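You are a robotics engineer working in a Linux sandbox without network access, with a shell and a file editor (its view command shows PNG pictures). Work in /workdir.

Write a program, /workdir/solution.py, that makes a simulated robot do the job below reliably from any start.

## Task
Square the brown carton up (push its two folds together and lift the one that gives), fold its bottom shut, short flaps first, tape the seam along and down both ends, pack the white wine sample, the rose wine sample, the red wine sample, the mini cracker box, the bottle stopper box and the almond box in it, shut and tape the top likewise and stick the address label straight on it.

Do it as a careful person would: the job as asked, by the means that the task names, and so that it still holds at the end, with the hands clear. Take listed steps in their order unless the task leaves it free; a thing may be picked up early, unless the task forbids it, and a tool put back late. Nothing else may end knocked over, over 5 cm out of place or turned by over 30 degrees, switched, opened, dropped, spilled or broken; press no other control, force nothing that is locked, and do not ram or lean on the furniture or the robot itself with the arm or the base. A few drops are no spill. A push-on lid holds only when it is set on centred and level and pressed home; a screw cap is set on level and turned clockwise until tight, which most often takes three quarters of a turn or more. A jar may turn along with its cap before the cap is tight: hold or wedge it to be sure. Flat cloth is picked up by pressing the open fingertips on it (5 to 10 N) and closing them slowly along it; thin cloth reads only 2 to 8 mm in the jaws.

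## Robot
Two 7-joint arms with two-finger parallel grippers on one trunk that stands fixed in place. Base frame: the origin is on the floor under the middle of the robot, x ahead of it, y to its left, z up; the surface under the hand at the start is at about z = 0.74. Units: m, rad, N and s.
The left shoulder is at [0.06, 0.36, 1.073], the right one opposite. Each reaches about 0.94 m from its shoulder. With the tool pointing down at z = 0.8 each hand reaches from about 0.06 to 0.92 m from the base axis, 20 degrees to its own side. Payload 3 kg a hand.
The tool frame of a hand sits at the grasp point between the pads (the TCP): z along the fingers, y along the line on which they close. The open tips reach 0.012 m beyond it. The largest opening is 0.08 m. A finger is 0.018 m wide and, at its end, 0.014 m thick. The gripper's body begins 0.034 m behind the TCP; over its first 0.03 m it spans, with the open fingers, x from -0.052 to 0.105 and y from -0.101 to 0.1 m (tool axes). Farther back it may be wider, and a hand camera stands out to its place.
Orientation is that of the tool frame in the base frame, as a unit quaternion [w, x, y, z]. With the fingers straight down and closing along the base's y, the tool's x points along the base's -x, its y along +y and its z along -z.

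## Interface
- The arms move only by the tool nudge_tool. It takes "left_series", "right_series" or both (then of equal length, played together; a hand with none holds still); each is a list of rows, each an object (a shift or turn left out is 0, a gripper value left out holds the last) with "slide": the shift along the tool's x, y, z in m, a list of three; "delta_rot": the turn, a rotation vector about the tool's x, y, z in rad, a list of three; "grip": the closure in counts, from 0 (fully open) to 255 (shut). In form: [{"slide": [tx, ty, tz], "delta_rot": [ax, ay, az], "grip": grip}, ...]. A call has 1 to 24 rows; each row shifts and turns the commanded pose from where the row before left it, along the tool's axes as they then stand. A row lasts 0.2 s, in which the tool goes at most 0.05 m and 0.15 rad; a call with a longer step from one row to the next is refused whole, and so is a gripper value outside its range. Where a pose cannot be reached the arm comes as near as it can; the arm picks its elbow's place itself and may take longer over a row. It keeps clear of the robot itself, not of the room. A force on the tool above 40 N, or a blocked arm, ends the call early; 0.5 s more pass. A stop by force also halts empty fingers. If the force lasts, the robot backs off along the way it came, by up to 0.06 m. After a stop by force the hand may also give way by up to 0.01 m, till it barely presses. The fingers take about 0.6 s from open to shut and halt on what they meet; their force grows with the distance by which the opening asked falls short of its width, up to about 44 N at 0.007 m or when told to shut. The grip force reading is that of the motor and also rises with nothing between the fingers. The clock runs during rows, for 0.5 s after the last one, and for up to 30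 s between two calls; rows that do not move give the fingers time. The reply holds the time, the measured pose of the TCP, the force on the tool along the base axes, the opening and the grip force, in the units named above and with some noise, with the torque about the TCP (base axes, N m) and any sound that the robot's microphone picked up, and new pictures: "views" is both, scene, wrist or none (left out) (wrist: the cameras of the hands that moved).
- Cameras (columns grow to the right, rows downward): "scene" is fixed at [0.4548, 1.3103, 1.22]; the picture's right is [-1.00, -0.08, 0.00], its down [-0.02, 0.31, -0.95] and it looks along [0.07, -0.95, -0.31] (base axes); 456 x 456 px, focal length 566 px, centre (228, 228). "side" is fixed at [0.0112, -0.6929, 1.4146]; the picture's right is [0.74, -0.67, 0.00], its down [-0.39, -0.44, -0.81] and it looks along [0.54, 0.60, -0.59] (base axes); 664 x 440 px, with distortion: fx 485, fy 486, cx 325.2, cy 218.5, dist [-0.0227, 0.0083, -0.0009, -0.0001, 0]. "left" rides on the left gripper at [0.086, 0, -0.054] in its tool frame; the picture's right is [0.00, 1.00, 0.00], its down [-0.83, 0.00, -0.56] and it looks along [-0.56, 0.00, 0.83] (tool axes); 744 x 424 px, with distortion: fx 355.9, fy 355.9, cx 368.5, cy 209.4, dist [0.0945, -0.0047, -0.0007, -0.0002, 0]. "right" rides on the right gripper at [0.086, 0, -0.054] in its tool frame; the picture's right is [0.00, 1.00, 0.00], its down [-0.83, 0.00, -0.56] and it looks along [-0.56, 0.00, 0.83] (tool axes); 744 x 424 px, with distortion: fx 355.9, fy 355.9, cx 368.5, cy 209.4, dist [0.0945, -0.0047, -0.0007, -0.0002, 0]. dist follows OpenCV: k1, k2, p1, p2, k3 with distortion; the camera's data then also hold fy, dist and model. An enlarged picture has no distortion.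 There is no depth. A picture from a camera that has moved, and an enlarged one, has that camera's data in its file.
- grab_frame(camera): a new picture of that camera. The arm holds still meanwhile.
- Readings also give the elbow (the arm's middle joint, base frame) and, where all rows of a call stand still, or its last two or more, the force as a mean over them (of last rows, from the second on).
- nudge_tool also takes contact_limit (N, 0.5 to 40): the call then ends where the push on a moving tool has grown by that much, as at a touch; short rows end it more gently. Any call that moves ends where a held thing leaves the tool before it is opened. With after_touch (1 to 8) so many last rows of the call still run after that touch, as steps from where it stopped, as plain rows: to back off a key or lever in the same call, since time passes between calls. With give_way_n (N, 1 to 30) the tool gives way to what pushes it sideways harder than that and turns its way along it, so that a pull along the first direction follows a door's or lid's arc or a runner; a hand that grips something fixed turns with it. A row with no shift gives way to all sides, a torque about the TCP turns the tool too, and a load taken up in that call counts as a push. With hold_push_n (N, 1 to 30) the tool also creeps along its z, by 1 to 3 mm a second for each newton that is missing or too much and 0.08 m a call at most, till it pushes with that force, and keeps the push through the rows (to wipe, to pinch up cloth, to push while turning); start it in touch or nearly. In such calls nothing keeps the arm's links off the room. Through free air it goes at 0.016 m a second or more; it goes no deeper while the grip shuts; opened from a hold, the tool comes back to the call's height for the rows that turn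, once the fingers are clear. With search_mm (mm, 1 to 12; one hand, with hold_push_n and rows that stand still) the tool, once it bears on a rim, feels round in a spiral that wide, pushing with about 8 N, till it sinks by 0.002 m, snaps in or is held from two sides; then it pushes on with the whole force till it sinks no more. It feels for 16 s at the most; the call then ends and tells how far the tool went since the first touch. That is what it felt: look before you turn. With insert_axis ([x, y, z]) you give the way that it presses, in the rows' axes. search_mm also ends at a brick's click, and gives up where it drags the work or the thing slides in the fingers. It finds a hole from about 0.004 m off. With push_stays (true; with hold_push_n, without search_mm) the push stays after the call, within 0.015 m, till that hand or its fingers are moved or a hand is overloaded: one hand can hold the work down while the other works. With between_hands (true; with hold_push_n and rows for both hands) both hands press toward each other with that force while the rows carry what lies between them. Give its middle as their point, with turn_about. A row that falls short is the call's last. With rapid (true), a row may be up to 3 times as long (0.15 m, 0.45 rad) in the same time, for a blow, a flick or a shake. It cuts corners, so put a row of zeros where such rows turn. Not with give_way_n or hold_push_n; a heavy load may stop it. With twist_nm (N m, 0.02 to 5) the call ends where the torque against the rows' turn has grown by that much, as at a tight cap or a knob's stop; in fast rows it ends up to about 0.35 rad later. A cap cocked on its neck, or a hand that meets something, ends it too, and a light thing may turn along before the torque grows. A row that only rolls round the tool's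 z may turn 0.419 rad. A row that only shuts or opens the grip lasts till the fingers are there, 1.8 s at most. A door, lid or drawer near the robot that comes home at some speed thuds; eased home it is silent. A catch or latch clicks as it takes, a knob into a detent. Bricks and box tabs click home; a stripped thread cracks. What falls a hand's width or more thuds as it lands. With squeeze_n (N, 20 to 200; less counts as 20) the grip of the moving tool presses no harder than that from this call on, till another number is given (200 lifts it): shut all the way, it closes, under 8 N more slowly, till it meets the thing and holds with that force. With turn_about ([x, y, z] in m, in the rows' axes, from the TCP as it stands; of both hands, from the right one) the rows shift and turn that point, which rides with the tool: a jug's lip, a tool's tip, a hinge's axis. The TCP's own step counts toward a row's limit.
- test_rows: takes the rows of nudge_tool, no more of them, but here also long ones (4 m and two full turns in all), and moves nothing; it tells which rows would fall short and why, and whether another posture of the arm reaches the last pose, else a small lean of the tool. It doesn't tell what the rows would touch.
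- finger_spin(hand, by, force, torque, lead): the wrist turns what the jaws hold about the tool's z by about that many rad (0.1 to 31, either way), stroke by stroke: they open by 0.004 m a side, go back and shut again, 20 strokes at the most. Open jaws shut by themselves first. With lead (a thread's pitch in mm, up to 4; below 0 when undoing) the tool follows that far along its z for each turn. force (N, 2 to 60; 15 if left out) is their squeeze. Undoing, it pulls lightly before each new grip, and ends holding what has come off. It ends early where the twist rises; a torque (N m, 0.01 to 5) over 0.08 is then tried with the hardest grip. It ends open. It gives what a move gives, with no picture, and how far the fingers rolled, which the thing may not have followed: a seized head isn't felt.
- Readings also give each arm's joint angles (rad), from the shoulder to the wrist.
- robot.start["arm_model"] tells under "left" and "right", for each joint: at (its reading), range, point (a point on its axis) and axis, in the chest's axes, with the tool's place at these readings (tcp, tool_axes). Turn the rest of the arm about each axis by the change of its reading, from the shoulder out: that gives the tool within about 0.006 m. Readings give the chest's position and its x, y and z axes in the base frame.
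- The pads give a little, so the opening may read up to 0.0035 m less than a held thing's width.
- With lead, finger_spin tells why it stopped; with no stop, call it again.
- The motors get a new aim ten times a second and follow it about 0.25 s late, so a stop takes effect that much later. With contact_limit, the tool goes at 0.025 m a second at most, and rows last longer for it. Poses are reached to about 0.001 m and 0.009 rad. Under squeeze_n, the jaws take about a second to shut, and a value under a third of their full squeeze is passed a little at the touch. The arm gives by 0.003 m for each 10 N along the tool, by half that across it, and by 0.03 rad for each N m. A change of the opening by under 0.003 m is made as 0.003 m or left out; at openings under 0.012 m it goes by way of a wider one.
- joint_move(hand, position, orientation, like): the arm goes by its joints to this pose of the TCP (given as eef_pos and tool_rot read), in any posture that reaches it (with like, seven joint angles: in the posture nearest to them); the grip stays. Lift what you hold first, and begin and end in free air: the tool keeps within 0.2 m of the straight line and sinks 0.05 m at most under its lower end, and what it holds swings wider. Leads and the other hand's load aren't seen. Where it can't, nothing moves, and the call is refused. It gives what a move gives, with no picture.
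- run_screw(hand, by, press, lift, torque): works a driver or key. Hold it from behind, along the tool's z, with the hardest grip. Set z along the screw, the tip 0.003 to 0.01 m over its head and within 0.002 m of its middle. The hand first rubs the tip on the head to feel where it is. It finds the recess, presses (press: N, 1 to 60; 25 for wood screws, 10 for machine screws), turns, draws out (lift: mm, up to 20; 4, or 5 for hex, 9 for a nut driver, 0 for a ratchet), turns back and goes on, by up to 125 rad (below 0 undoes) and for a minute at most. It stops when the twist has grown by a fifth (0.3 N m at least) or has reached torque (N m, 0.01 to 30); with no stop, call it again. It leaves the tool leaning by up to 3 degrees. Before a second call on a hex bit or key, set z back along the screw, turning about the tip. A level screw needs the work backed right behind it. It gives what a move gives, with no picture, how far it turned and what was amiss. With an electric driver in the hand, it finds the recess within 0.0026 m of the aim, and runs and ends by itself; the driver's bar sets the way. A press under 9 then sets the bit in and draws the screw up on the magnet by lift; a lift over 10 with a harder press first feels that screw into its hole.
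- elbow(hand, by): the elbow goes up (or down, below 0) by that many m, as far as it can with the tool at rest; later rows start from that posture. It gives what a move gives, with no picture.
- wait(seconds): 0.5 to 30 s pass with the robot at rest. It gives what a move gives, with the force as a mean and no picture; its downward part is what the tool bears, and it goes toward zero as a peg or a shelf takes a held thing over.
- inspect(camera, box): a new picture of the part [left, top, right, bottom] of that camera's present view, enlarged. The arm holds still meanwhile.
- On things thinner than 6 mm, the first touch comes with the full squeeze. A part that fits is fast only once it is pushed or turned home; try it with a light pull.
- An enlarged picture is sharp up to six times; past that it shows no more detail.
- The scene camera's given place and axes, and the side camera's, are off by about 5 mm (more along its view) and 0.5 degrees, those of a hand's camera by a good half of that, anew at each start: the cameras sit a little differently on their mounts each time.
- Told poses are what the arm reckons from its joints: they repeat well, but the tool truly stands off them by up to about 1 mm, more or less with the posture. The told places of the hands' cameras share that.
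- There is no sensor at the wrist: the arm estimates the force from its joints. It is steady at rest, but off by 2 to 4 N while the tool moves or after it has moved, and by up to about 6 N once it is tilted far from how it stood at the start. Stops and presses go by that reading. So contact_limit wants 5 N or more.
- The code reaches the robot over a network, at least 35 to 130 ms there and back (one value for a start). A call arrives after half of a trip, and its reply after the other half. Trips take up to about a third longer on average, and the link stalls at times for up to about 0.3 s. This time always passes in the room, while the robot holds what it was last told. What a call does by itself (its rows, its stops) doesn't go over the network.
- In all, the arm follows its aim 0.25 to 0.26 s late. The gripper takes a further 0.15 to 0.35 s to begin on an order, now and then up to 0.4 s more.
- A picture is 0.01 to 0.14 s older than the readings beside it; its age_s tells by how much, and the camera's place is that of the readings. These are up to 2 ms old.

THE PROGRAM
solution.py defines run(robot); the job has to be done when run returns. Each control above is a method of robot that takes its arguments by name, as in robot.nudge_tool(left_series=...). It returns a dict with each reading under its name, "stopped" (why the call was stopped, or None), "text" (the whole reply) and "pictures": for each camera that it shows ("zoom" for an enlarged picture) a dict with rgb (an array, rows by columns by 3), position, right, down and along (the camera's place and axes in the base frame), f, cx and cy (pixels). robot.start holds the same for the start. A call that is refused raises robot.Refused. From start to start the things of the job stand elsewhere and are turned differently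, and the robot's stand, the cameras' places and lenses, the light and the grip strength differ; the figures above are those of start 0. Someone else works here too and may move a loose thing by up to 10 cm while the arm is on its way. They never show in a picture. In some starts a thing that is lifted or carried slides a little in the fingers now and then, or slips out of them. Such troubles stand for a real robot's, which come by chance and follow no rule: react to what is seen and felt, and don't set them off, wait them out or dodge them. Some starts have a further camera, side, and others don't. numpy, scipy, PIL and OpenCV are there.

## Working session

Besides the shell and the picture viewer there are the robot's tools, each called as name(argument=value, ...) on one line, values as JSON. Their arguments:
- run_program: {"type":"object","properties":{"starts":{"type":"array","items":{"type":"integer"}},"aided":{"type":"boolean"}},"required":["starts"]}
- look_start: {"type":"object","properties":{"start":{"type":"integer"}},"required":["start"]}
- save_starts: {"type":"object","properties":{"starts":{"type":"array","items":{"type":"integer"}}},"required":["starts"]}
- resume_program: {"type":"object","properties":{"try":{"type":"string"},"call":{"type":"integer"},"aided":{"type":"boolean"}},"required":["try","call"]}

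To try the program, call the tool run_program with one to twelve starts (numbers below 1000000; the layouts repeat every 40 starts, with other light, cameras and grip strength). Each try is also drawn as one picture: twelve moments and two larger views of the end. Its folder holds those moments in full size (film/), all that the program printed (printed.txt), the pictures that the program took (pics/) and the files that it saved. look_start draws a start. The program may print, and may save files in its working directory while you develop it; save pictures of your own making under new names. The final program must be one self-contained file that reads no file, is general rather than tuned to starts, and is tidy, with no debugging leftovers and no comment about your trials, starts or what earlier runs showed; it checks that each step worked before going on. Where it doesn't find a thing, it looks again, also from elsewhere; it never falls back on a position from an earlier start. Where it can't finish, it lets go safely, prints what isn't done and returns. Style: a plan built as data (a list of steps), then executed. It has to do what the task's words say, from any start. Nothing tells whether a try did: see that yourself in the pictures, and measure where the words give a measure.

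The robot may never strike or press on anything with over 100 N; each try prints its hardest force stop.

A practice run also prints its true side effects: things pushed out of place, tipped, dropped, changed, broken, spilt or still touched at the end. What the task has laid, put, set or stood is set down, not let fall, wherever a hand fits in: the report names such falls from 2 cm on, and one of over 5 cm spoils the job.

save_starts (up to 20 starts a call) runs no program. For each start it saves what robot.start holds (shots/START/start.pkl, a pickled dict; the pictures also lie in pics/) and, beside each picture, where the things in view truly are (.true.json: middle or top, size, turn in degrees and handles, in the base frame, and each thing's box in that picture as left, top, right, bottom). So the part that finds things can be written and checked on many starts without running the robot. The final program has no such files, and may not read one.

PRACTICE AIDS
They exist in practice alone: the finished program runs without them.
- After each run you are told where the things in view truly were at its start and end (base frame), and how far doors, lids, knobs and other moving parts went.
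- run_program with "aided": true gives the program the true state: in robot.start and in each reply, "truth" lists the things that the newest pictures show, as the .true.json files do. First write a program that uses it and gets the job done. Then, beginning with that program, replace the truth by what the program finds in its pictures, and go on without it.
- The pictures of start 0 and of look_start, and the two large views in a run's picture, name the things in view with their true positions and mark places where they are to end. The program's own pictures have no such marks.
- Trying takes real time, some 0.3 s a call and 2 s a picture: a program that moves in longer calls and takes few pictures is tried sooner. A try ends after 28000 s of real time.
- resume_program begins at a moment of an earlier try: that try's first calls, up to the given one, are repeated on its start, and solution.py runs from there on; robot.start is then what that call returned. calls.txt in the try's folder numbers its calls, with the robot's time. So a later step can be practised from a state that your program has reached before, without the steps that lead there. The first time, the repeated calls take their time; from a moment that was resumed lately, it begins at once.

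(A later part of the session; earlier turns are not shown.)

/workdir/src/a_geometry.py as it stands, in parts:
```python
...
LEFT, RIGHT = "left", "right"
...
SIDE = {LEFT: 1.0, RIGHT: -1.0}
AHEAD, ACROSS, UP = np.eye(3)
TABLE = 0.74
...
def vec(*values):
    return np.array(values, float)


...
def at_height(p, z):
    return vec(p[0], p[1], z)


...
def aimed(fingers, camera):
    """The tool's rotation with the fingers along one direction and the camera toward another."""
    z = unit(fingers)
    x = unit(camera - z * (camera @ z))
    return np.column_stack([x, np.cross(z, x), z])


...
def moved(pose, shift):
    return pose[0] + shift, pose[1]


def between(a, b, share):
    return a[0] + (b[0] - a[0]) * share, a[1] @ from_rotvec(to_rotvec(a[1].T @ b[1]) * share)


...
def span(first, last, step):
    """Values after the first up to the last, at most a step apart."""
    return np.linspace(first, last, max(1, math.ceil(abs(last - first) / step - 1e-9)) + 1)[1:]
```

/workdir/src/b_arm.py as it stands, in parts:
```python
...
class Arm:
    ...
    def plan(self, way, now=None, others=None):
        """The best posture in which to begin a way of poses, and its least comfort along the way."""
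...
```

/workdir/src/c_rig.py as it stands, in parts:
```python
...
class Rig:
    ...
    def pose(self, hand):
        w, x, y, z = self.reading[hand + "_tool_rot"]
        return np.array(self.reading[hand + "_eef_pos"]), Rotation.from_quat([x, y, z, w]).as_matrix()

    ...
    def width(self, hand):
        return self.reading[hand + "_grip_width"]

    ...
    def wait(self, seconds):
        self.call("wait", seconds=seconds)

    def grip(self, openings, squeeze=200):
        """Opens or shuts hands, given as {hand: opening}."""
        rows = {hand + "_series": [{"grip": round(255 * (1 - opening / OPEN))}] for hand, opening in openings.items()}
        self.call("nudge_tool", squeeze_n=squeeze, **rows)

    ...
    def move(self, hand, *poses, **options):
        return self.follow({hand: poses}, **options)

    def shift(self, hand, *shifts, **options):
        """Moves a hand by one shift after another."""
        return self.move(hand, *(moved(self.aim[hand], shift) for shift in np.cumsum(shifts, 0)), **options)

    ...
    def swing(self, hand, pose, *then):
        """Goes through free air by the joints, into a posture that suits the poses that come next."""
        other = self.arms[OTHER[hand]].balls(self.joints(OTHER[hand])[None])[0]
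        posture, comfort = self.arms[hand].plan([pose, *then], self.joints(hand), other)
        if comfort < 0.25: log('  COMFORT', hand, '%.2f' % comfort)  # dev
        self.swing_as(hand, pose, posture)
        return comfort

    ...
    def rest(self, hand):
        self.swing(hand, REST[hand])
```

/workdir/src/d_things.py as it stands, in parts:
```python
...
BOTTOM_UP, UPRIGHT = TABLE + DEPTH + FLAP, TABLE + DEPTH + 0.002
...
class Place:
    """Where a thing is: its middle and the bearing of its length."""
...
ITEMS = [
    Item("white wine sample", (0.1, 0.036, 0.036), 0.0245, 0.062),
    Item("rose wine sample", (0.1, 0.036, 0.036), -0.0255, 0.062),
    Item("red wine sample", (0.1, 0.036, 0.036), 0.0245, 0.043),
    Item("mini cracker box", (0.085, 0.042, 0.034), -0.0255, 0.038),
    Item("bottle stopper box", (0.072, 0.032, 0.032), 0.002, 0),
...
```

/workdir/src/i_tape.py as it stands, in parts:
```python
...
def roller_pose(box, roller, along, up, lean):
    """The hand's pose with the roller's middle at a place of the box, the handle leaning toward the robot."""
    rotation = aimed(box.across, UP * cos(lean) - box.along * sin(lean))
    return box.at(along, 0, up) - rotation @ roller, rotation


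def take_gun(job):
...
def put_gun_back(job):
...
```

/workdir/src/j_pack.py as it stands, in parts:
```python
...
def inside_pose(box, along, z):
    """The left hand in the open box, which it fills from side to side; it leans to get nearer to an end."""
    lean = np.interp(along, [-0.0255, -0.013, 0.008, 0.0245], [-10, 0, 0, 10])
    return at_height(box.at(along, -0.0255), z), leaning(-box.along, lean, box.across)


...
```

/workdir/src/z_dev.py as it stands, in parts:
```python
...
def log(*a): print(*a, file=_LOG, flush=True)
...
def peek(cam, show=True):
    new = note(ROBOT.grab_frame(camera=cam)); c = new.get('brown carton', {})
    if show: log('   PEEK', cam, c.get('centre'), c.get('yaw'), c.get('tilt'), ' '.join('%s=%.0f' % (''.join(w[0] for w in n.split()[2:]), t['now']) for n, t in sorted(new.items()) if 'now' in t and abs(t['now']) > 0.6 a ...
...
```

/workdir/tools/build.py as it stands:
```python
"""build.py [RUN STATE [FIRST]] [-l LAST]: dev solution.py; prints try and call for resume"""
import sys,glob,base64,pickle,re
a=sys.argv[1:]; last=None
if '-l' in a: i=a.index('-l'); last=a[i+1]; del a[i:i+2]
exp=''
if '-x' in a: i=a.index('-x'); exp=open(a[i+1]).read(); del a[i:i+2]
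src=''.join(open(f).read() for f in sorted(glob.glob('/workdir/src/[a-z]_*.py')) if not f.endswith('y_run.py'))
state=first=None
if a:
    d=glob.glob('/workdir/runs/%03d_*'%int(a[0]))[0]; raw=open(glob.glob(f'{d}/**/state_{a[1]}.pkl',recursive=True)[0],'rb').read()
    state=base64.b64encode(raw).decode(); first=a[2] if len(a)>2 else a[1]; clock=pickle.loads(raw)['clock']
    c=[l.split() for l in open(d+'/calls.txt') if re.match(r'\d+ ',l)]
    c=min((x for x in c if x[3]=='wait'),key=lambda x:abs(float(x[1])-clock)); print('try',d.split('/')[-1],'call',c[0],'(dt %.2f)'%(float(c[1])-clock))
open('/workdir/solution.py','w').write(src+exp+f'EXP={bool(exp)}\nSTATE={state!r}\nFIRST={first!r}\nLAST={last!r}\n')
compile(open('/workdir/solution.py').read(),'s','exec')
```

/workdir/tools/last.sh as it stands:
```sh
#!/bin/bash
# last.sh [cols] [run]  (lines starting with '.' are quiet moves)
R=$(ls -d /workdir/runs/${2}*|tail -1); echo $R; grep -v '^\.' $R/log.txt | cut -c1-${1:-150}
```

View /workdir/runs/047_start3/film.png

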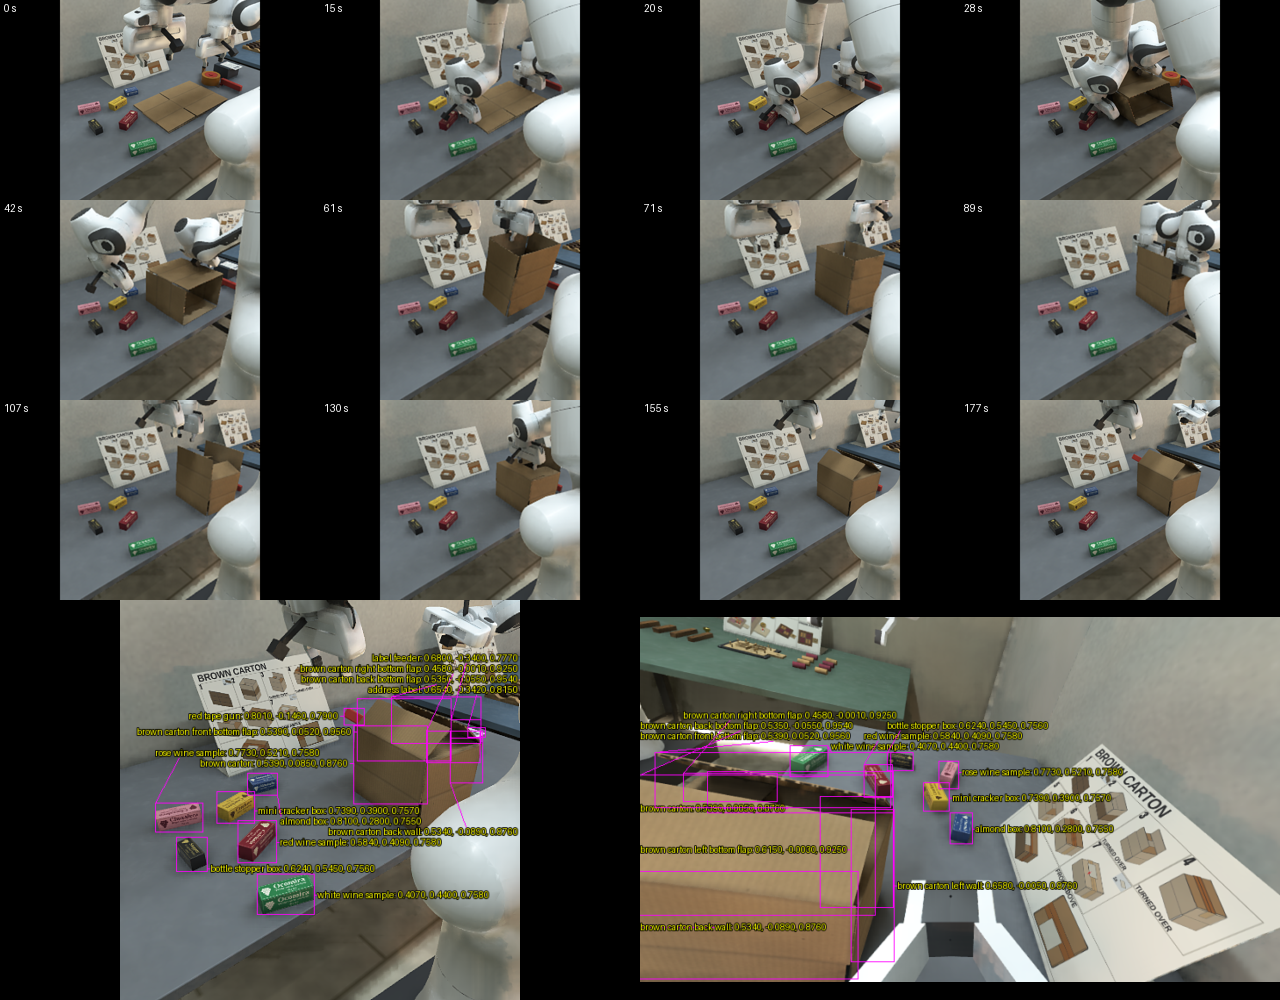

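```bash
cd /workdir && cat > dev/x_slip.py <<'E'

def exp(job):
    rig, box = job.rig, job.box
    a = rig.pose(RIGHT); b = moved(roller_pose(box, job.roller, 0.165, 0.04, 0), -0.2 * box.across)
    for s in span(0, 1, 0.125):
        rig.move(RIGHT, between(a, b, s), gently=True)
        for c in ('right', 'side', 'scene'): peek(c, False)
        t = TRUTH['red tape gun']; p, R = rig.pose(RIGHT)
        log(s, R.T @ (vec(*t['centre']) - p), t['yaw'], t['tilt'], rig.reading['right_gripper_force'], rig.reading['right_torque'], rig.width(RIGHT))
E
python3 tools/build.py 47 tape -x dev/x_slip.py
```

```text
try 047_start3 call 99 (dt 0.00)
```

resume_program(try="047_start3", call=99, aided=true)

```text
start 3: the program ran to its end; ended at 183 s after 17 calls; force stops 0; side effects: none; picture: runs/048_start3/film.png
truly, at the start (base frame, m): brown carton middle [0.574, 0.198, 0.742], turned -85.0 degrees; white wine sample middle [0.407, 0.44, 0.758], turned -103.0 degrees; brown carton inside top [0.529, 0.195, 0.828], turned -85.0 degrees; rose wine sample middle [0.773, 0.521, 0.758], turned 79.0 degrees; red wine sample middle [0.584, 0.409, 0.758], turned 122.0 degrees; mini cracker box middle [0.739, 0.39, 0.757], turned 109.0 degrees; bottle stopper box middle [0.624, 0.545, 0.756], turned -175.0 degrees; almond box middle [0.81, 0.28, 0.755], turned -96.0 degrees; address label middle [0.654, -0.342, 0.815], turned -85.0 degrees; brown carton back bottom flap middle [0.494, 0.021, 0.752], turned to 0.0 degrees (shut 90.0, open 0.0); brown carton right bottom flap middle [0.501, -0.013, 0.745], turned to -0.0 degrees (shut 90.0, open 0.0); brown carton back wall middle [0.588, 0.029, 0.752], turned to 178.0 degrees (shut 90.0, open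 0.0); brown carton front bottom flap middle [0.48, 0.191, 0.742], turned to 0.0 degrees (shut 90.0, open 0.0); brown carton back top flap middle [0.681, 0.037, 0.752], turned to 0.0 degrees (shut 90.0, open 0.0); brown carton left bottom flap middle [0.481, 0.226, 0.749], turned to 0.0 degrees (shut 90.0, open 0.0); brown carton left wall middle [0.571, 0.233, 0.749], turned to 2.0 degrees (shut 90.0, open 0.0)
truly, at the end (base frame, m): brown carton middle [0.538, 0.085, 0.876], turned 179.0 degrees; white wine sample middle [0.407, 0.44, 0.758], turned -103.0 degrees; rose wine sample middle [0.773, 0.521, 0.758], turned 79.0 degrees; red wine sample middle [0.584, 0.409, 0.758], turned 122.0 degrees; mini cracker box middle [0.739, 0.39, 0.757], turned 109.0 degrees; bottle stopper box middle [0.624, 0.545, 0.756], turned -175.0 degrees; almond box middle [0.81, 0.28, 0.755], turned -96.0 degrees; address label middle [0.654, -0.342, 0.815], turned -85.0 degrees; brown carton front bottom flap middle [0.538, 0.053, 0.955], turned to 49.3 degrees (shut 90.0, open 0.0); brown carton back bottom flap middle [0.534, -0.055, 0.954], turned to 51.2 degrees (shut 90.0, open 0.0); brown carton left bottom flap middle [0.615, -0.002, 0.925], turned to 87.7 degrees (shut 90.0, open 0.0); brown carton back wall middle [0.534, -0.088, 0.876], turned to 90.6 degrees (shut 90.0, open 0.0); brown carton left wall middle [0.658, -0.004, 0.876], turned to 89.4 degrees (shut 90.0, open 0.0); label feeder middle [0.68, -0.34, 0.777], turned -85.0 degrees; brown carton right bottom flap middle [0.457, -0.001, 0.925], turned to 87.8 degrees (shut 90.0, open 0.0); brown carton back top flap middle [0.534, -0.087, 0.783], turned to 1.7 degrees (shut 90.0, open 0.0)
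truly, parts that move: brown carton back bottom flap turns from 90 (shut) to 0 (open) degrees: 0 at the start, -2.8 to 90.3 on the way, 51.2 at the end; brown carton right bottom flap turns from 90 (shut) to 0 (open) degrees: -0 at the start, -0 to 120.7 on the way, 87.8 at the end; brown carton back wall turns from 90 (shut) to 0 (open) degrees: 178 at the start, 45 to 178 on the way, 90.6 at the end; brown carton front bottom flap turns from 90 (shut) to 0 (open) degrees: 0 at the start, -1.4 to 90.3 on the way, 49.3 at the end; brown carton back top flap turns from 90 (shut) to 0 (open) degrees: 0 at the start, -0.3 to 3.3 on the way, 1.7 at the end; brown carton left bottom flap turns from 90 (shut) to 0 (open) degrees: 0 at the start, 0 to 121.3 on the way, 87.7 at the end; brown carton left wall turns from 90 (shut) to 0 (open) degrees: 2 at the start, 2 to 135 on the way, 89.4 at the end; brown carton left top flap turns from 90 (shut) to 0 (open) degrees: 0 at the start, 0 to 0 on the way, 0 at the end
```

```bash
cd /workdir && cat runs/048*/log.txt | cut -c1-160
```

```text
.175.0 r [ 0.613 -0.27   0.998] e [0 1 0] 0.01 F [-1  1 -6] w0.022  
0.125 [-0.0347  0.0166  0.0148] 5.0 90 20.8 [-0.08, 0.58, -0.07] 0.0218
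.177.2 r [ 0.63  -0.264  1.019] e [0 0 0] 0.01 F [-1 -1 -5] w0.022  
0.25 [-0.0353  0.017   0.0145] 4.0 91 20.9 [-0.16, 0.63, -0.05] 0.0218
.179.3 r [ 0.647 -0.256  1.041] e [0 0 1] 0.00 F [-1  1 -3] w0.022  
0.375 [-0.0349  0.0163  0.0146] 3.0 91 20.8 [-0.09, 0.49, -0.04] 0.0218
.181.3 r [ 0.663 -0.25   1.06 ] e [ 0 -1 -1] 0.01 F [-1 -1 -7] w0.022  
0.5 [-0.0346  0.017   0.0151] 4.0 91 21.1 [0.31, 0.7, -0.07] 0.0218
 183.2 r [ 0.68  -0.242  1.081] e [0 0 0] 0.01 F [0 0 0] w0.000  row 6 (right hand): the held thing left the tool; the comma heard: thud
 exp(job)
         ~~~^^^^^
  File "solution.py", line 863, in exp
    rig.move(RIGHT, between(a, b, s), gently=True)
    ~~~~~~~~^^^^^^^^^^^^^^^^^^^^^^^^^^^^^^^^^^^^^^
  File "solution.py", line 289, in move
    return self.follow({hand: poses}, **options)
           ~~~~~~~~~~~^^^^^^^^^^^^^^^^^^^^^^^^^^
  File "solution.py", line 259, in follow
    raise Trouble(stopped)
<run_path>.Trouble: stopped in row 6 (right hand): the held thing left the tool; the commanded pose is now the measured one
```

```bash
cd /workdir
python3 tools/build.py -l shorts2
```

```text
(no output)
```

run_program(starts=[15,23], aided=true)

```text
start 15: the program ran to its end; ended at 180 s after 102 calls; force stops 0; side effects: none; picture: runs/049_start15/film.png
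truly, at the start (base frame, m): brown carton middle [0.613, 0.117, 0.742], turned -82.0 degrees; white wine sample middle [0.49, 0.296, 0.758], turned 11.0 degrees; brown carton inside top [0.569, 0.111, 0.828], turned -82.0 degrees; rose wine sample middle [0.807, 0.249, 0.758], turned 35.0 degrees; red wine sample middle [0.683, 0.446, 0.758], turned -13.0 degrees; mini cracker box middle [0.595, 0.316, 0.757], turned -96.0 degrees; bottle stopper box middle [0.794, 0.415, 0.756], turned -1.0 degrees; almond box middle [0.461, 0.364, 0.755], turned -24.0 degrees; address label middle [0.727, -0.417, 0.815], turned -82.0 degrees; brown carton back bottom flap middle [0.545, -0.065, 0.752], turned to 0.0 degrees (shut 90.0, open 0.0); brown carton right bottom flap middle [0.554, -0.099, 0.745], turned to -0.0 degrees (shut 90.0, open 0.0); brown carton back wall middle [0.638, -0.051, 0.752], turned to 178.0 degrees (shut 90.0, open 0.0); brown carton front bottom flap middle [0.52, 0.103, 0.742], turned to 0.0 degrees (shut 90.0, open 0.0); brown carton right wall middle [0.643, -0.086, 0.745], turned to 2.0 degrees (shut 90.0, open 0.0); brown carton left bottom flap middle [0.519, 0.139, 0.749], turned to 0.0 degrees (shut 90.0, open 0.0); brown carton left wall middle [0.608, 0.152, 0.749], turned to 2.0 degrees (shut 90.0, open 0.0)
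truly, at the end (base frame, m): brown carton middle [0.544, 0.092, 0.876], turned 178.0 degrees; white wine sample middle [0.49, 0.296, 0.758], turned 11.0 degrees; rose wine sample middle [0.807, 0.249, 0.758], turned 35.0 degrees; red wine sample middle [0.683, 0.446, 0.758], turned -13.0 degrees; mini cracker box middle [0.595, 0.316, 0.757], turned -96.0 degrees; bottle stopper box middle [0.794, 0.415, 0.756], turned -1.0 degrees; almond box middle [0.461, 0.364, 0.755], turned -24.0 degrees; address label middle [0.727, -0.417, 0.815], turned -82.0 degrees; brown carton left bottom flap middle [0.62, 0.003, 0.925], turned to 87.7 degrees (shut 90.0, open 0.0); brown carton left wall middle [0.663, 0.001, 0.876], turned to 89.6 degrees (shut 90.0, open 0.0); brown carton back bottom flap middle [0.539, -0.049, 0.955], turned to 49.1 degrees (shut 90.0, open 0.0); brown carton front bottom flap middle [0.543, 0.058, 0.954], turned to 51.2 degrees (shut 90.0, open 0.0); brown carton back wall middle [0.538, -0.082, 0.876], turned to 90.4 degrees (shut 90.0, open 0.0); brown carton left top flap middle [0.662, 0.001, 0.787], turned to 1.4 degrees (shut 90.0, open 0.0); brown carton right bottom flap middle [0.463, 0.007, 0.925], turned to 87.5 degrees (shut 90.0, open 0.0); red tape gun middle [0.875, -0.101, 0.774], turned 163.0 degrees
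truly, parts that move: brown carton back bottom flap turns from 90 (shut) to 0 (open) degrees: 0 at the start, -2.7 to 90.3 on the way, 49.1 at the end; brown carton right bottom flap turns from 90 (shut) to 0 (open) degrees: -0 at the start, -0 to 119.5 on the way, 87.5 at the end; brown carton back wall turns from 90 (shut) to 0 (open) degrees: 178 at the start, 45 to 178 on the way, 90.4 at the end; brown carton front bottom flap turns from 90 (shut) to 0 (open) degrees: 0 at the start, -1.5 to 90.3 on the way, 51.2 at the end; brown carton right wall turns from 90 (shut) to 0 (open) degrees: 2 at the start, 2 to 135 on the way, 89.6 at the end; brown carton left bottom flap turns from 90 (shut) to 0 (open) degrees: 0 at the start, 0 to 119.6 on the way, 87.7 at the end; brown carton left wall turns from 90 (shut) to 0 (open) degrees: 2 at the start, 2 to 111.9 on the way, 89.6 at the end; brown carton back top flap turns from 90 (shut) to 0 (open) degrees: 0 at the start, 0 to 0.9 on the way, 0.9 at the end

start 23: the program ran to its end; ended at 27 s after 19 calls; force stops 0; side effects: parcel back is still touched; parcel left is still touched; picture: runs/049_start23/film.png
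truly, at the start (base frame, m): brown carton middle [0.469, 0.124, 0.742], turned -75.0 degrees; white wine sample middle [0.455, 0.308, 0.758], turned 18.0 degrees; brown carton inside top [0.426, 0.112, 0.828], turned -75.0 degrees; rose wine sample middle [0.529, 0.456, 0.758], turned 132.0 degrees; red wine sample middle [0.729, 0.253, 0.758], turned -144.0 degrees; mini cracker box middle [0.382, 0.459, 0.757], turned -34.0 degrees; bottle stopper box middle [0.637, 0.439, 0.756], turned 94.0 degrees; almond box middle [0.7, 0.35, 0.755], turned -103.0 degrees; address label middle [0.563, -0.432, 0.815], turned -61.0 degrees; brown carton back wall middle [0.513, -0.04, 0.752], turned to 178.0 degrees (shut 90.0, open 0.0); brown carton back bottom flap middle [0.423, -0.065, 0.752], turned to 0.0 degrees (shut 90.0, open 0.0); brown carton right wall middle [0.523, -0.074, 0.745], turned to 2.0 degrees (shut 90.0, open 0.0); brown carton right bottom flap middle [0.436, -0.098, 0.745], turned to -0.0 degrees (shut 90.0, open 0.0); brown carton back top flap middle [0.604, -0.016, 0.752], turned to 0.0 degrees (shut 90.0, open 0.0); brown carton right top flap middle [0.609, -0.051, 0.745], turned to -0.0 degrees (shut 90.0, open 0.0); brown carton front bottom flap middle [0.379, 0.099, 0.742], turned to 0.0 degrees (shut 90.0, open 0.0)
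truly, at the end (base frame, m): brown carton middle [0.471, 0.123, 0.744], turned -75.0 degrees; white wine sample middle [0.455, 0.308, 0.758], turned 18.0 degrees; brown carton inside top [0.428, 0.11, 0.831], turned -75.0 degrees; rose wine sample middle [0.529, 0.456, 0.758], turned 132.0 degrees; red wine sample middle [0.729, 0.253, 0.758], turned -144.0 degrees; mini cracker box middle [0.382, 0.459, 0.757], turned -34.0 degrees; bottle stopper box middle [0.637, 0.439, 0.756], turned 94.0 degrees; almond box middle [0.7, 0.35, 0.755], turned -103.0 degrees; address label middle [0.563, -0.432, 0.815], turned -61.0 degrees; brown carton left wall middle [0.445, 0.22, 0.831], turned to 76.6 degrees (shut 90.0, open 0.0); brown carton right wall middle [0.508, -0.015, 0.826], turned to 76.6 degrees (shut 90.0, open 0.0); brown carton left bottom flap middle [0.358, 0.196, 0.831], turned to 0.0 degrees (shut 90.0, open 0.0); brown carton left top flap middle [0.532, 0.243, 0.831], turned to 0.0 degrees (shut 90.0, open 0.0); brown carton back wall middle [0.482, 0.082, 0.912], turned to 103.4 degrees (shut 90.0, open 0.0); brown carton right bottom flap middle [0.421, -0.039, 0.825], turned to 0.0 degrees (shut 90.0, open 0.0); brown carton right top flap middle [0.595, 0.008, 0.825], turned to 0.0 degrees (shut 90.0, open 0.0)
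truly, parts that move: brown carton back wall turns from 90 (shut) to 0 (open) degrees: 178 at the start, 103.4 to 178 on the way, 103.4 at the end; brown carton back bottom flap turns from 90 (shut) to 0 (open) degrees: 0 at the start, 0 to 0 on the way, 0 at the end; brown carton right wall turns from 90 (shut) to 0 (open) degrees: 2 at the start, 2 to 76.6 on the way, 76.6 at the end; brown carton right bottom flap turns from 90 (shut) to 0 (open) degrees: -0 at the start, -0 to -0 on the way, 0 at the end; brown carton back top flap turns from 90 (shut) to 0 (open) degrees: 0 at the start, 0 to 0 on the way, 0 at the end; brown carton right top flap turns from 90 (shut) to 0 (open) degrees: -0 at the start, -0 to -0 on the way, 0 at the end; brown carton front bottom flap turns from 90 (shut) to 0 (open) degrees: 0 at the start, 0 to 0 on the way, 0 at the end; brown carton left wall turns from 90 (shut) to 0 (open) degrees: 2 at the start, 2 to 76.6 on the way, 76.6 at the end
```

```bash
cd /workdir && for r in 049 050; do tools/last.sh 150 $r | grep -E '==|TROUBLE|COMF|Error|BOX|wine|box \[|lean|stopped|blocked' | tail -42; done
```

```text
== square
TROUBLE the right hand fell short by 0.051 m and 0.05 rad @['square_up:444', 'follow:266']ls: cannot access '/workdir/runs/050*': No such file or directory
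grep: /log.txt: No such file or directory
```

```bash
cd /workdir; ls runs | tail -4; tail -12 runs/049_start15/log.txt | cut -c1-170; echo; tail -8 runs/049_start23/log.txt | cut -c1-190
```

```text
047_start3
048_start3
049_start15
049_start23
.156.8 r [ 0.533 -0.245  1.119] e [1 0 0] 0.00 F [2 1 1] w0.050  
 159.7 r [ 0.5  -0.36  1.05] jm [-0.14 -0.3   0.13  2.45  0.04  0.99 -0.04] 
   PEEK right [0.546, 0.092, 0.876] 178.0 90 bbf=49 fbf=51 lbf=88 rbf=88 rw=90
.161.9 r [ 0.654 -0.288  0.843] e [0 1 0] 0.00 F [1 0 1] w0.050  
.163.7 r [ 0.655 -0.288  0.784] e [0 1 0] 0.00 F [1 0 2] w0.050  
.165.0 r [ 0.655 -0.288  0.783] e [0 0 0] 0.00 F [1 0 2] w0.022  
.170.4 r [ 0.663 -0.35   0.963] e [ 0 -1 -1] 0.00 F [ 0  2 -2] w0.022  
.172.2 r [ 0.664 -0.358  0.976] e [0 0 0] 0.01 F [ 1  1 -2] w0.022  
== tape
.177.3 r [ 0.732 -0.214  1.144] e [-1  1  0] 0.01 F [ 1  2 -1] w0.022  
 179.6 r [ 0.739 -0.014  1.048] e [ 0  1 -1] 0.00 F [0 2 3] w0.000  row 9 (right hand): the held thing left the tool; the comma heard: thud
TROUBLE stopped in row 9 (right hand): the held thing left the tool; the commanded pose is now the measured one @['lay_tape:626', 'move:289', 'follow:259']

   PEEK scene [0.466, 0.139, 0.742] -75.0 0 
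 22.7 l [0.432 0.262 0.753] e [-1  5  0] 0.01 F [-4 12 -2] w0.048  
 22.7 r [ 0.537 -0.13   0.837] e [ 2 -5  2] 0.00 F [  4 -13   1] w0.048  
   PEEK scene [0.467, 0.137, 0.742] -75.0 0 rw=31
hinge [0.4969 0.0209 0.743 ] [0.4981 0.0211 0.742 ]
 26.8 l [0.433 0.259 0.766] e [ -1   4 -12] 0.08 F [-2 11 -2] w0.048 [-1.78 -0.59  2.19  2.61  1.67  0.65 -2.37] 
 26.8 r [ 0.514 -0.04   0.919] e [ 14 -49   7] 0.05 F [  3 -12  11] w0.048  
TROUBLE the right hand fell short by 0.051 m and 0.05 rad @['square_up:444', 'follow:266']
```

```bash
cd /workdir && cat > dev/x_slip.py <<'E'

def exp(job):
    rig, box = job.rig, job.box
    def show(tag):
        for c in ('right', 'side', 'scene'): peek(c, False)
        t = TRUTH['red tape gun']; p, R = rig.pose(RIGHT)
        log(tag, R.T @ (vec(*t['centre']) - p), t['yaw'], t['tilt'], rig.reading['right_gripper_force'], rig.width(RIGHT))
    a = rig.pose(RIGHT); b = moved(roller_pose(box, job.roller, 0.165, 0.04, 0), -0.2 * box.across)
    show('start')
    for squeeze in (200, 32, 25, 20):
        rig.grip({RIGHT: 0}, squeeze)
        rig.move(RIGHT, b, moved(b, -0.08 * box.across - 0.05 * UP), b); show(squeeze)
        rig.move(RIGHT, a); show(squeeze)
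E
python3 tools/build.py 36 tape -x dev/x_slip.py
```

```text
try 036_start7 call 101 (dt 0.00)
```

resume_program(try="036_start7", call=101, aided=true)

```text
start 7: the program ran to its end; ended at 205 s after 39 calls; force stops 0; side effects: parcel gun is still touched; picture: runs/050_start7/film.png
truly, at the start (base frame, m): brown carton middle [0.593, 0.024, 0.742], turned -100.0 degrees; white wine sample middle [0.623, 0.329, 0.758], turned -35.0 degrees; brown carton inside top [0.549, 0.032, 0.828], turned -100.0 degrees; rose wine sample middle [0.821, -0.024, 0.758], turned 86.0 degrees; red wine sample middle [0.719, 0.226, 0.758], turned 1.0 degrees; mini cracker box middle [0.539, 0.413, 0.757], turned 88.0 degrees; bottle stopper box middle [0.423, 0.128, 0.756], turned 70.0 degrees; almond box middle [0.734, 0.352, 0.755], turned 167.0 degrees; address label middle [0.539, -0.576, 0.815], turned -90.0 degrees; brown carton back wall middle [0.563, -0.143, 0.752], turned to 178.0 degrees (shut 90.0, open 0.0); brown carton right wall middle [0.557, -0.178, 0.745], turned to 2.0 degrees (shut 90.0, open 0.0); brown carton back bottom flap middle [0.471, -0.126, 0.752], turned to 0.0 degrees (shut 90.0, open 0.0); brown carton right bottom flap middle [0.468, -0.161, 0.745], turned to -0.0 degrees (shut 90.0, open 0.0); brown carton back top flap middle [0.655, -0.16, 0.752], turned to 0.0 degrees (shut 90.0, open 0.0); brown carton right top flap middle [0.645, -0.193, 0.745], turned to -0.0 degrees (shut 90.0, open 0.0); brown carton left bottom flap middle [0.511, 0.075, 0.749], turned to 0.0 degrees (shut 90.0, open 0.0)
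truly, at the end (base frame, m): brown carton middle [0.546, 0.09, 0.876], turned 179.0 degrees; white wine sample middle [0.623, 0.329, 0.758], turned -35.0 degrees; rose wine sample middle [0.821, -0.024, 0.758], turned 86.0 degrees; red wine sample middle [0.719, 0.226, 0.758], turned 1.0 degrees; mini cracker box middle [0.539, 0.413, 0.757], turned 88.0 degrees; bottle stopper box middle [0.423, 0.13, 0.756], turned 71.0 degrees; almond box middle [0.734, 0.352, 0.755], turned 167.0 degrees; address label middle [0.539, -0.576, 0.815], turned -90.0 degrees; red tape gun middle [0.566, -0.479, 0.995], turned -3.0 degrees; label feeder middle [0.565, -0.576, 0.777], turned -90.0 degrees; brown carton front bottom flap middle [0.545, 0.057, 0.954], turned to 51.1 degrees (shut 90.0, open 0.0); brown carton right bottom flap middle [0.464, 0.005, 0.925], turned to 87.6 degrees (shut 90.0, open 0.0); brown carton left bottom flap middle [0.622, 0.002, 0.925], turned to 87.7 degrees (shut 90.0, open 0.0); brown carton back bottom flap middle [0.541, -0.051, 0.955], turned to 49.1 degrees (shut 90.0, open 0.0); brown carton right wall middle [0.421, 0.006, 0.876], turned to 89.5 degrees (shut 90.0, open 0.0); brown carton left wall middle [0.665, 0.001, 0.876], turned to 89.5 degrees (shut 90.0, open 0.0)
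truly, parts that move: brown carton back wall turns from 90 (shut) to 0 (open) degrees: 178 at the start, 90.5 to 178 on the way, 90.5 at the end; brown carton right wall turns from 90 (shut) to 0 (open) degrees: 2 at the start, 2 to 89.5 on the way, 89.5 at the end; brown carton back bottom flap turns from 90 (shut) to 0 (open) degrees: 0 at the start, 0 to 49.1 on the way, 49.1 at the end; brown carton right bottom flap turns from 90 (shut) to 0 (open) degrees: -0 at the start, -0 to 87.6 on the way, 87.6 at the end; brown carton back top flap turns from 90 (shut) to 0 (open) degrees: 0 at the start, 0 to 0 on the way, 0 at the end; brown carton right top flap turns from 90 (shut) to 0 (open) degrees: -0 at the start, -0 to -0 on the way, -0 at the end; brown carton left bottom flap turns from 90 (shut) to 0 (open) degrees: 0 at the start, 0 to 87.7 on the way, 87.7 at the end; brown carton front bottom flap turns from 90 (shut) to 0 (open) degrees: 51.1 at the start, 51.1 to 51.1 on the way, 51.1 at the end
```

```bash
cd /workdir && tools/last.sh 160
```

```text
/workdir/runs/050_start7
start [-0.0364  0.0172  0.0137] -3.0 90 28.9 0.0218
200 [-0.0353  0.0173  0.0136] 51.0 90 29.3 0.0218
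200 [-0.0359  0.017   0.0141] -3.0 90 29.3 0.0218
32 [-0.0356  0.0178  0.0149] 37.0 90 29.3 0.0218
32 [-0.0364  0.018   0.0138] -3.0 90 29.3 0.0218
25 [-0.0354  0.017   0.0143] 41.0 90 29.6 0.0218
25 [-0.036   0.0177  0.0139] -3.0 90 29.1 0.0218
20 [-0.036   0.0166  0.0144] 17.0 90 17.7 0.0218
20 [-0.0364  0.0179  0.0134] -3.0 90 17.7 0.0218
```

```bash
cd /workdir
cat > dev/x_slip.py <<'E'

def exp(job):
    rig = job.rig; box = Place(vec(0.54, 0.0, BOTTOM_UP), 0)
    def seen(name, hand):
        TRUTH.pop(name, None)
        for c in (hand, 'scene'):
            if name not in TRUTH: peek(c, False)
        return TRUTH.get(name)
    def show(name, hand, tag):
        t = seen(name, hand); p, R = rig.pose(hand)
        if t: log('S', name[:8], tag, np.round(1000 * R.T @ (vec(*t['centre']) - p)), t['yaw'], t['tilt'], rig.reading[hand + '_gripper_force'])
    def lost(name, hand, t):
        log('S LOST', name, rig.pose(hand)[0], str(t)[:60]); rig.wait(2)
        rig.swing(hand, (vec(0.5, 0.2 * SIDE[hand], 1.2), aimed(-UP, -AHEAD))); t = seen(name, hand); log('S   lies', t and (t['centre'], t['yaw'], t['tilt']))
    rig.rest(LEFT)
    try:
        take_gun(job); show('red tape gun', RIGHT, 'up')
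        at = lambda *a: roller_pose(box, job.roller, *a)
        rig.move(RIGHT, moved(at(0.165, 0.04, 0), -0.2 * box.across), at(0.165, -0.055, 0), gently=True); show('red tape gun', RIGHT, 'far')
        rig.move(RIGHT, at(0.13, 0.01, -10), at(-0.12, 0.01, 48), at(-0.135, -0.057, 55), at(-0.17, 0.06, 30), pace=0.015); show('red tape gun', RIGHT, 'near')
        put_gun_back(job)
    except Trouble as t: lost('red tape gun', RIGHT, t)
    rig.rest(RIGHT)
    for item in ITEMS:
        t = seen(item.name, LEFT)
        if not t or np.linalg.norm(vec(*t['centre'])[:2] - [0.06, 0.36]) > 0.75: continue
        place = Place(vec(*t['centre']), t['yaw']); over = inside_pose(box, 0, 1.0)
        grasp = max([(at_height(place.middle, TABLE + item.size[2]), aimed(-UP, w * place.along)) for w in (1, -1)], key=lambda g: rig.arms[LEFT].plan([g, over])[1])
        try:
            rig.grip({LEFT: item.size[1] + 0.016}); rig.swing(LEFT, moved(grasp, 0.1 * UP), grasp, over); rig.move(LEFT, grasp, pace=0.02); rig.grip({LEFT: 0}, 20)
            rig.move(LEFT, (at_height(grasp[0], 1.0), grasp[1]), over, inside_pose(box, 0, 0.82), gently=True); show(item.name, LEFT, 'in')
            rig.move(LEFT, moved(grasp, 0.06 * UP), moved(grasp, 0.003 * UP), gently=True); rig.grip({LEFT: item.size[1] + 0.016}); rig.shift(LEFT, 0.25 * UP)
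        except Trouble as t: lost(item.name, LEFT, t)
E
python3 tools/build.py -x dev/x_slip.py
```

```text
(no output)
```

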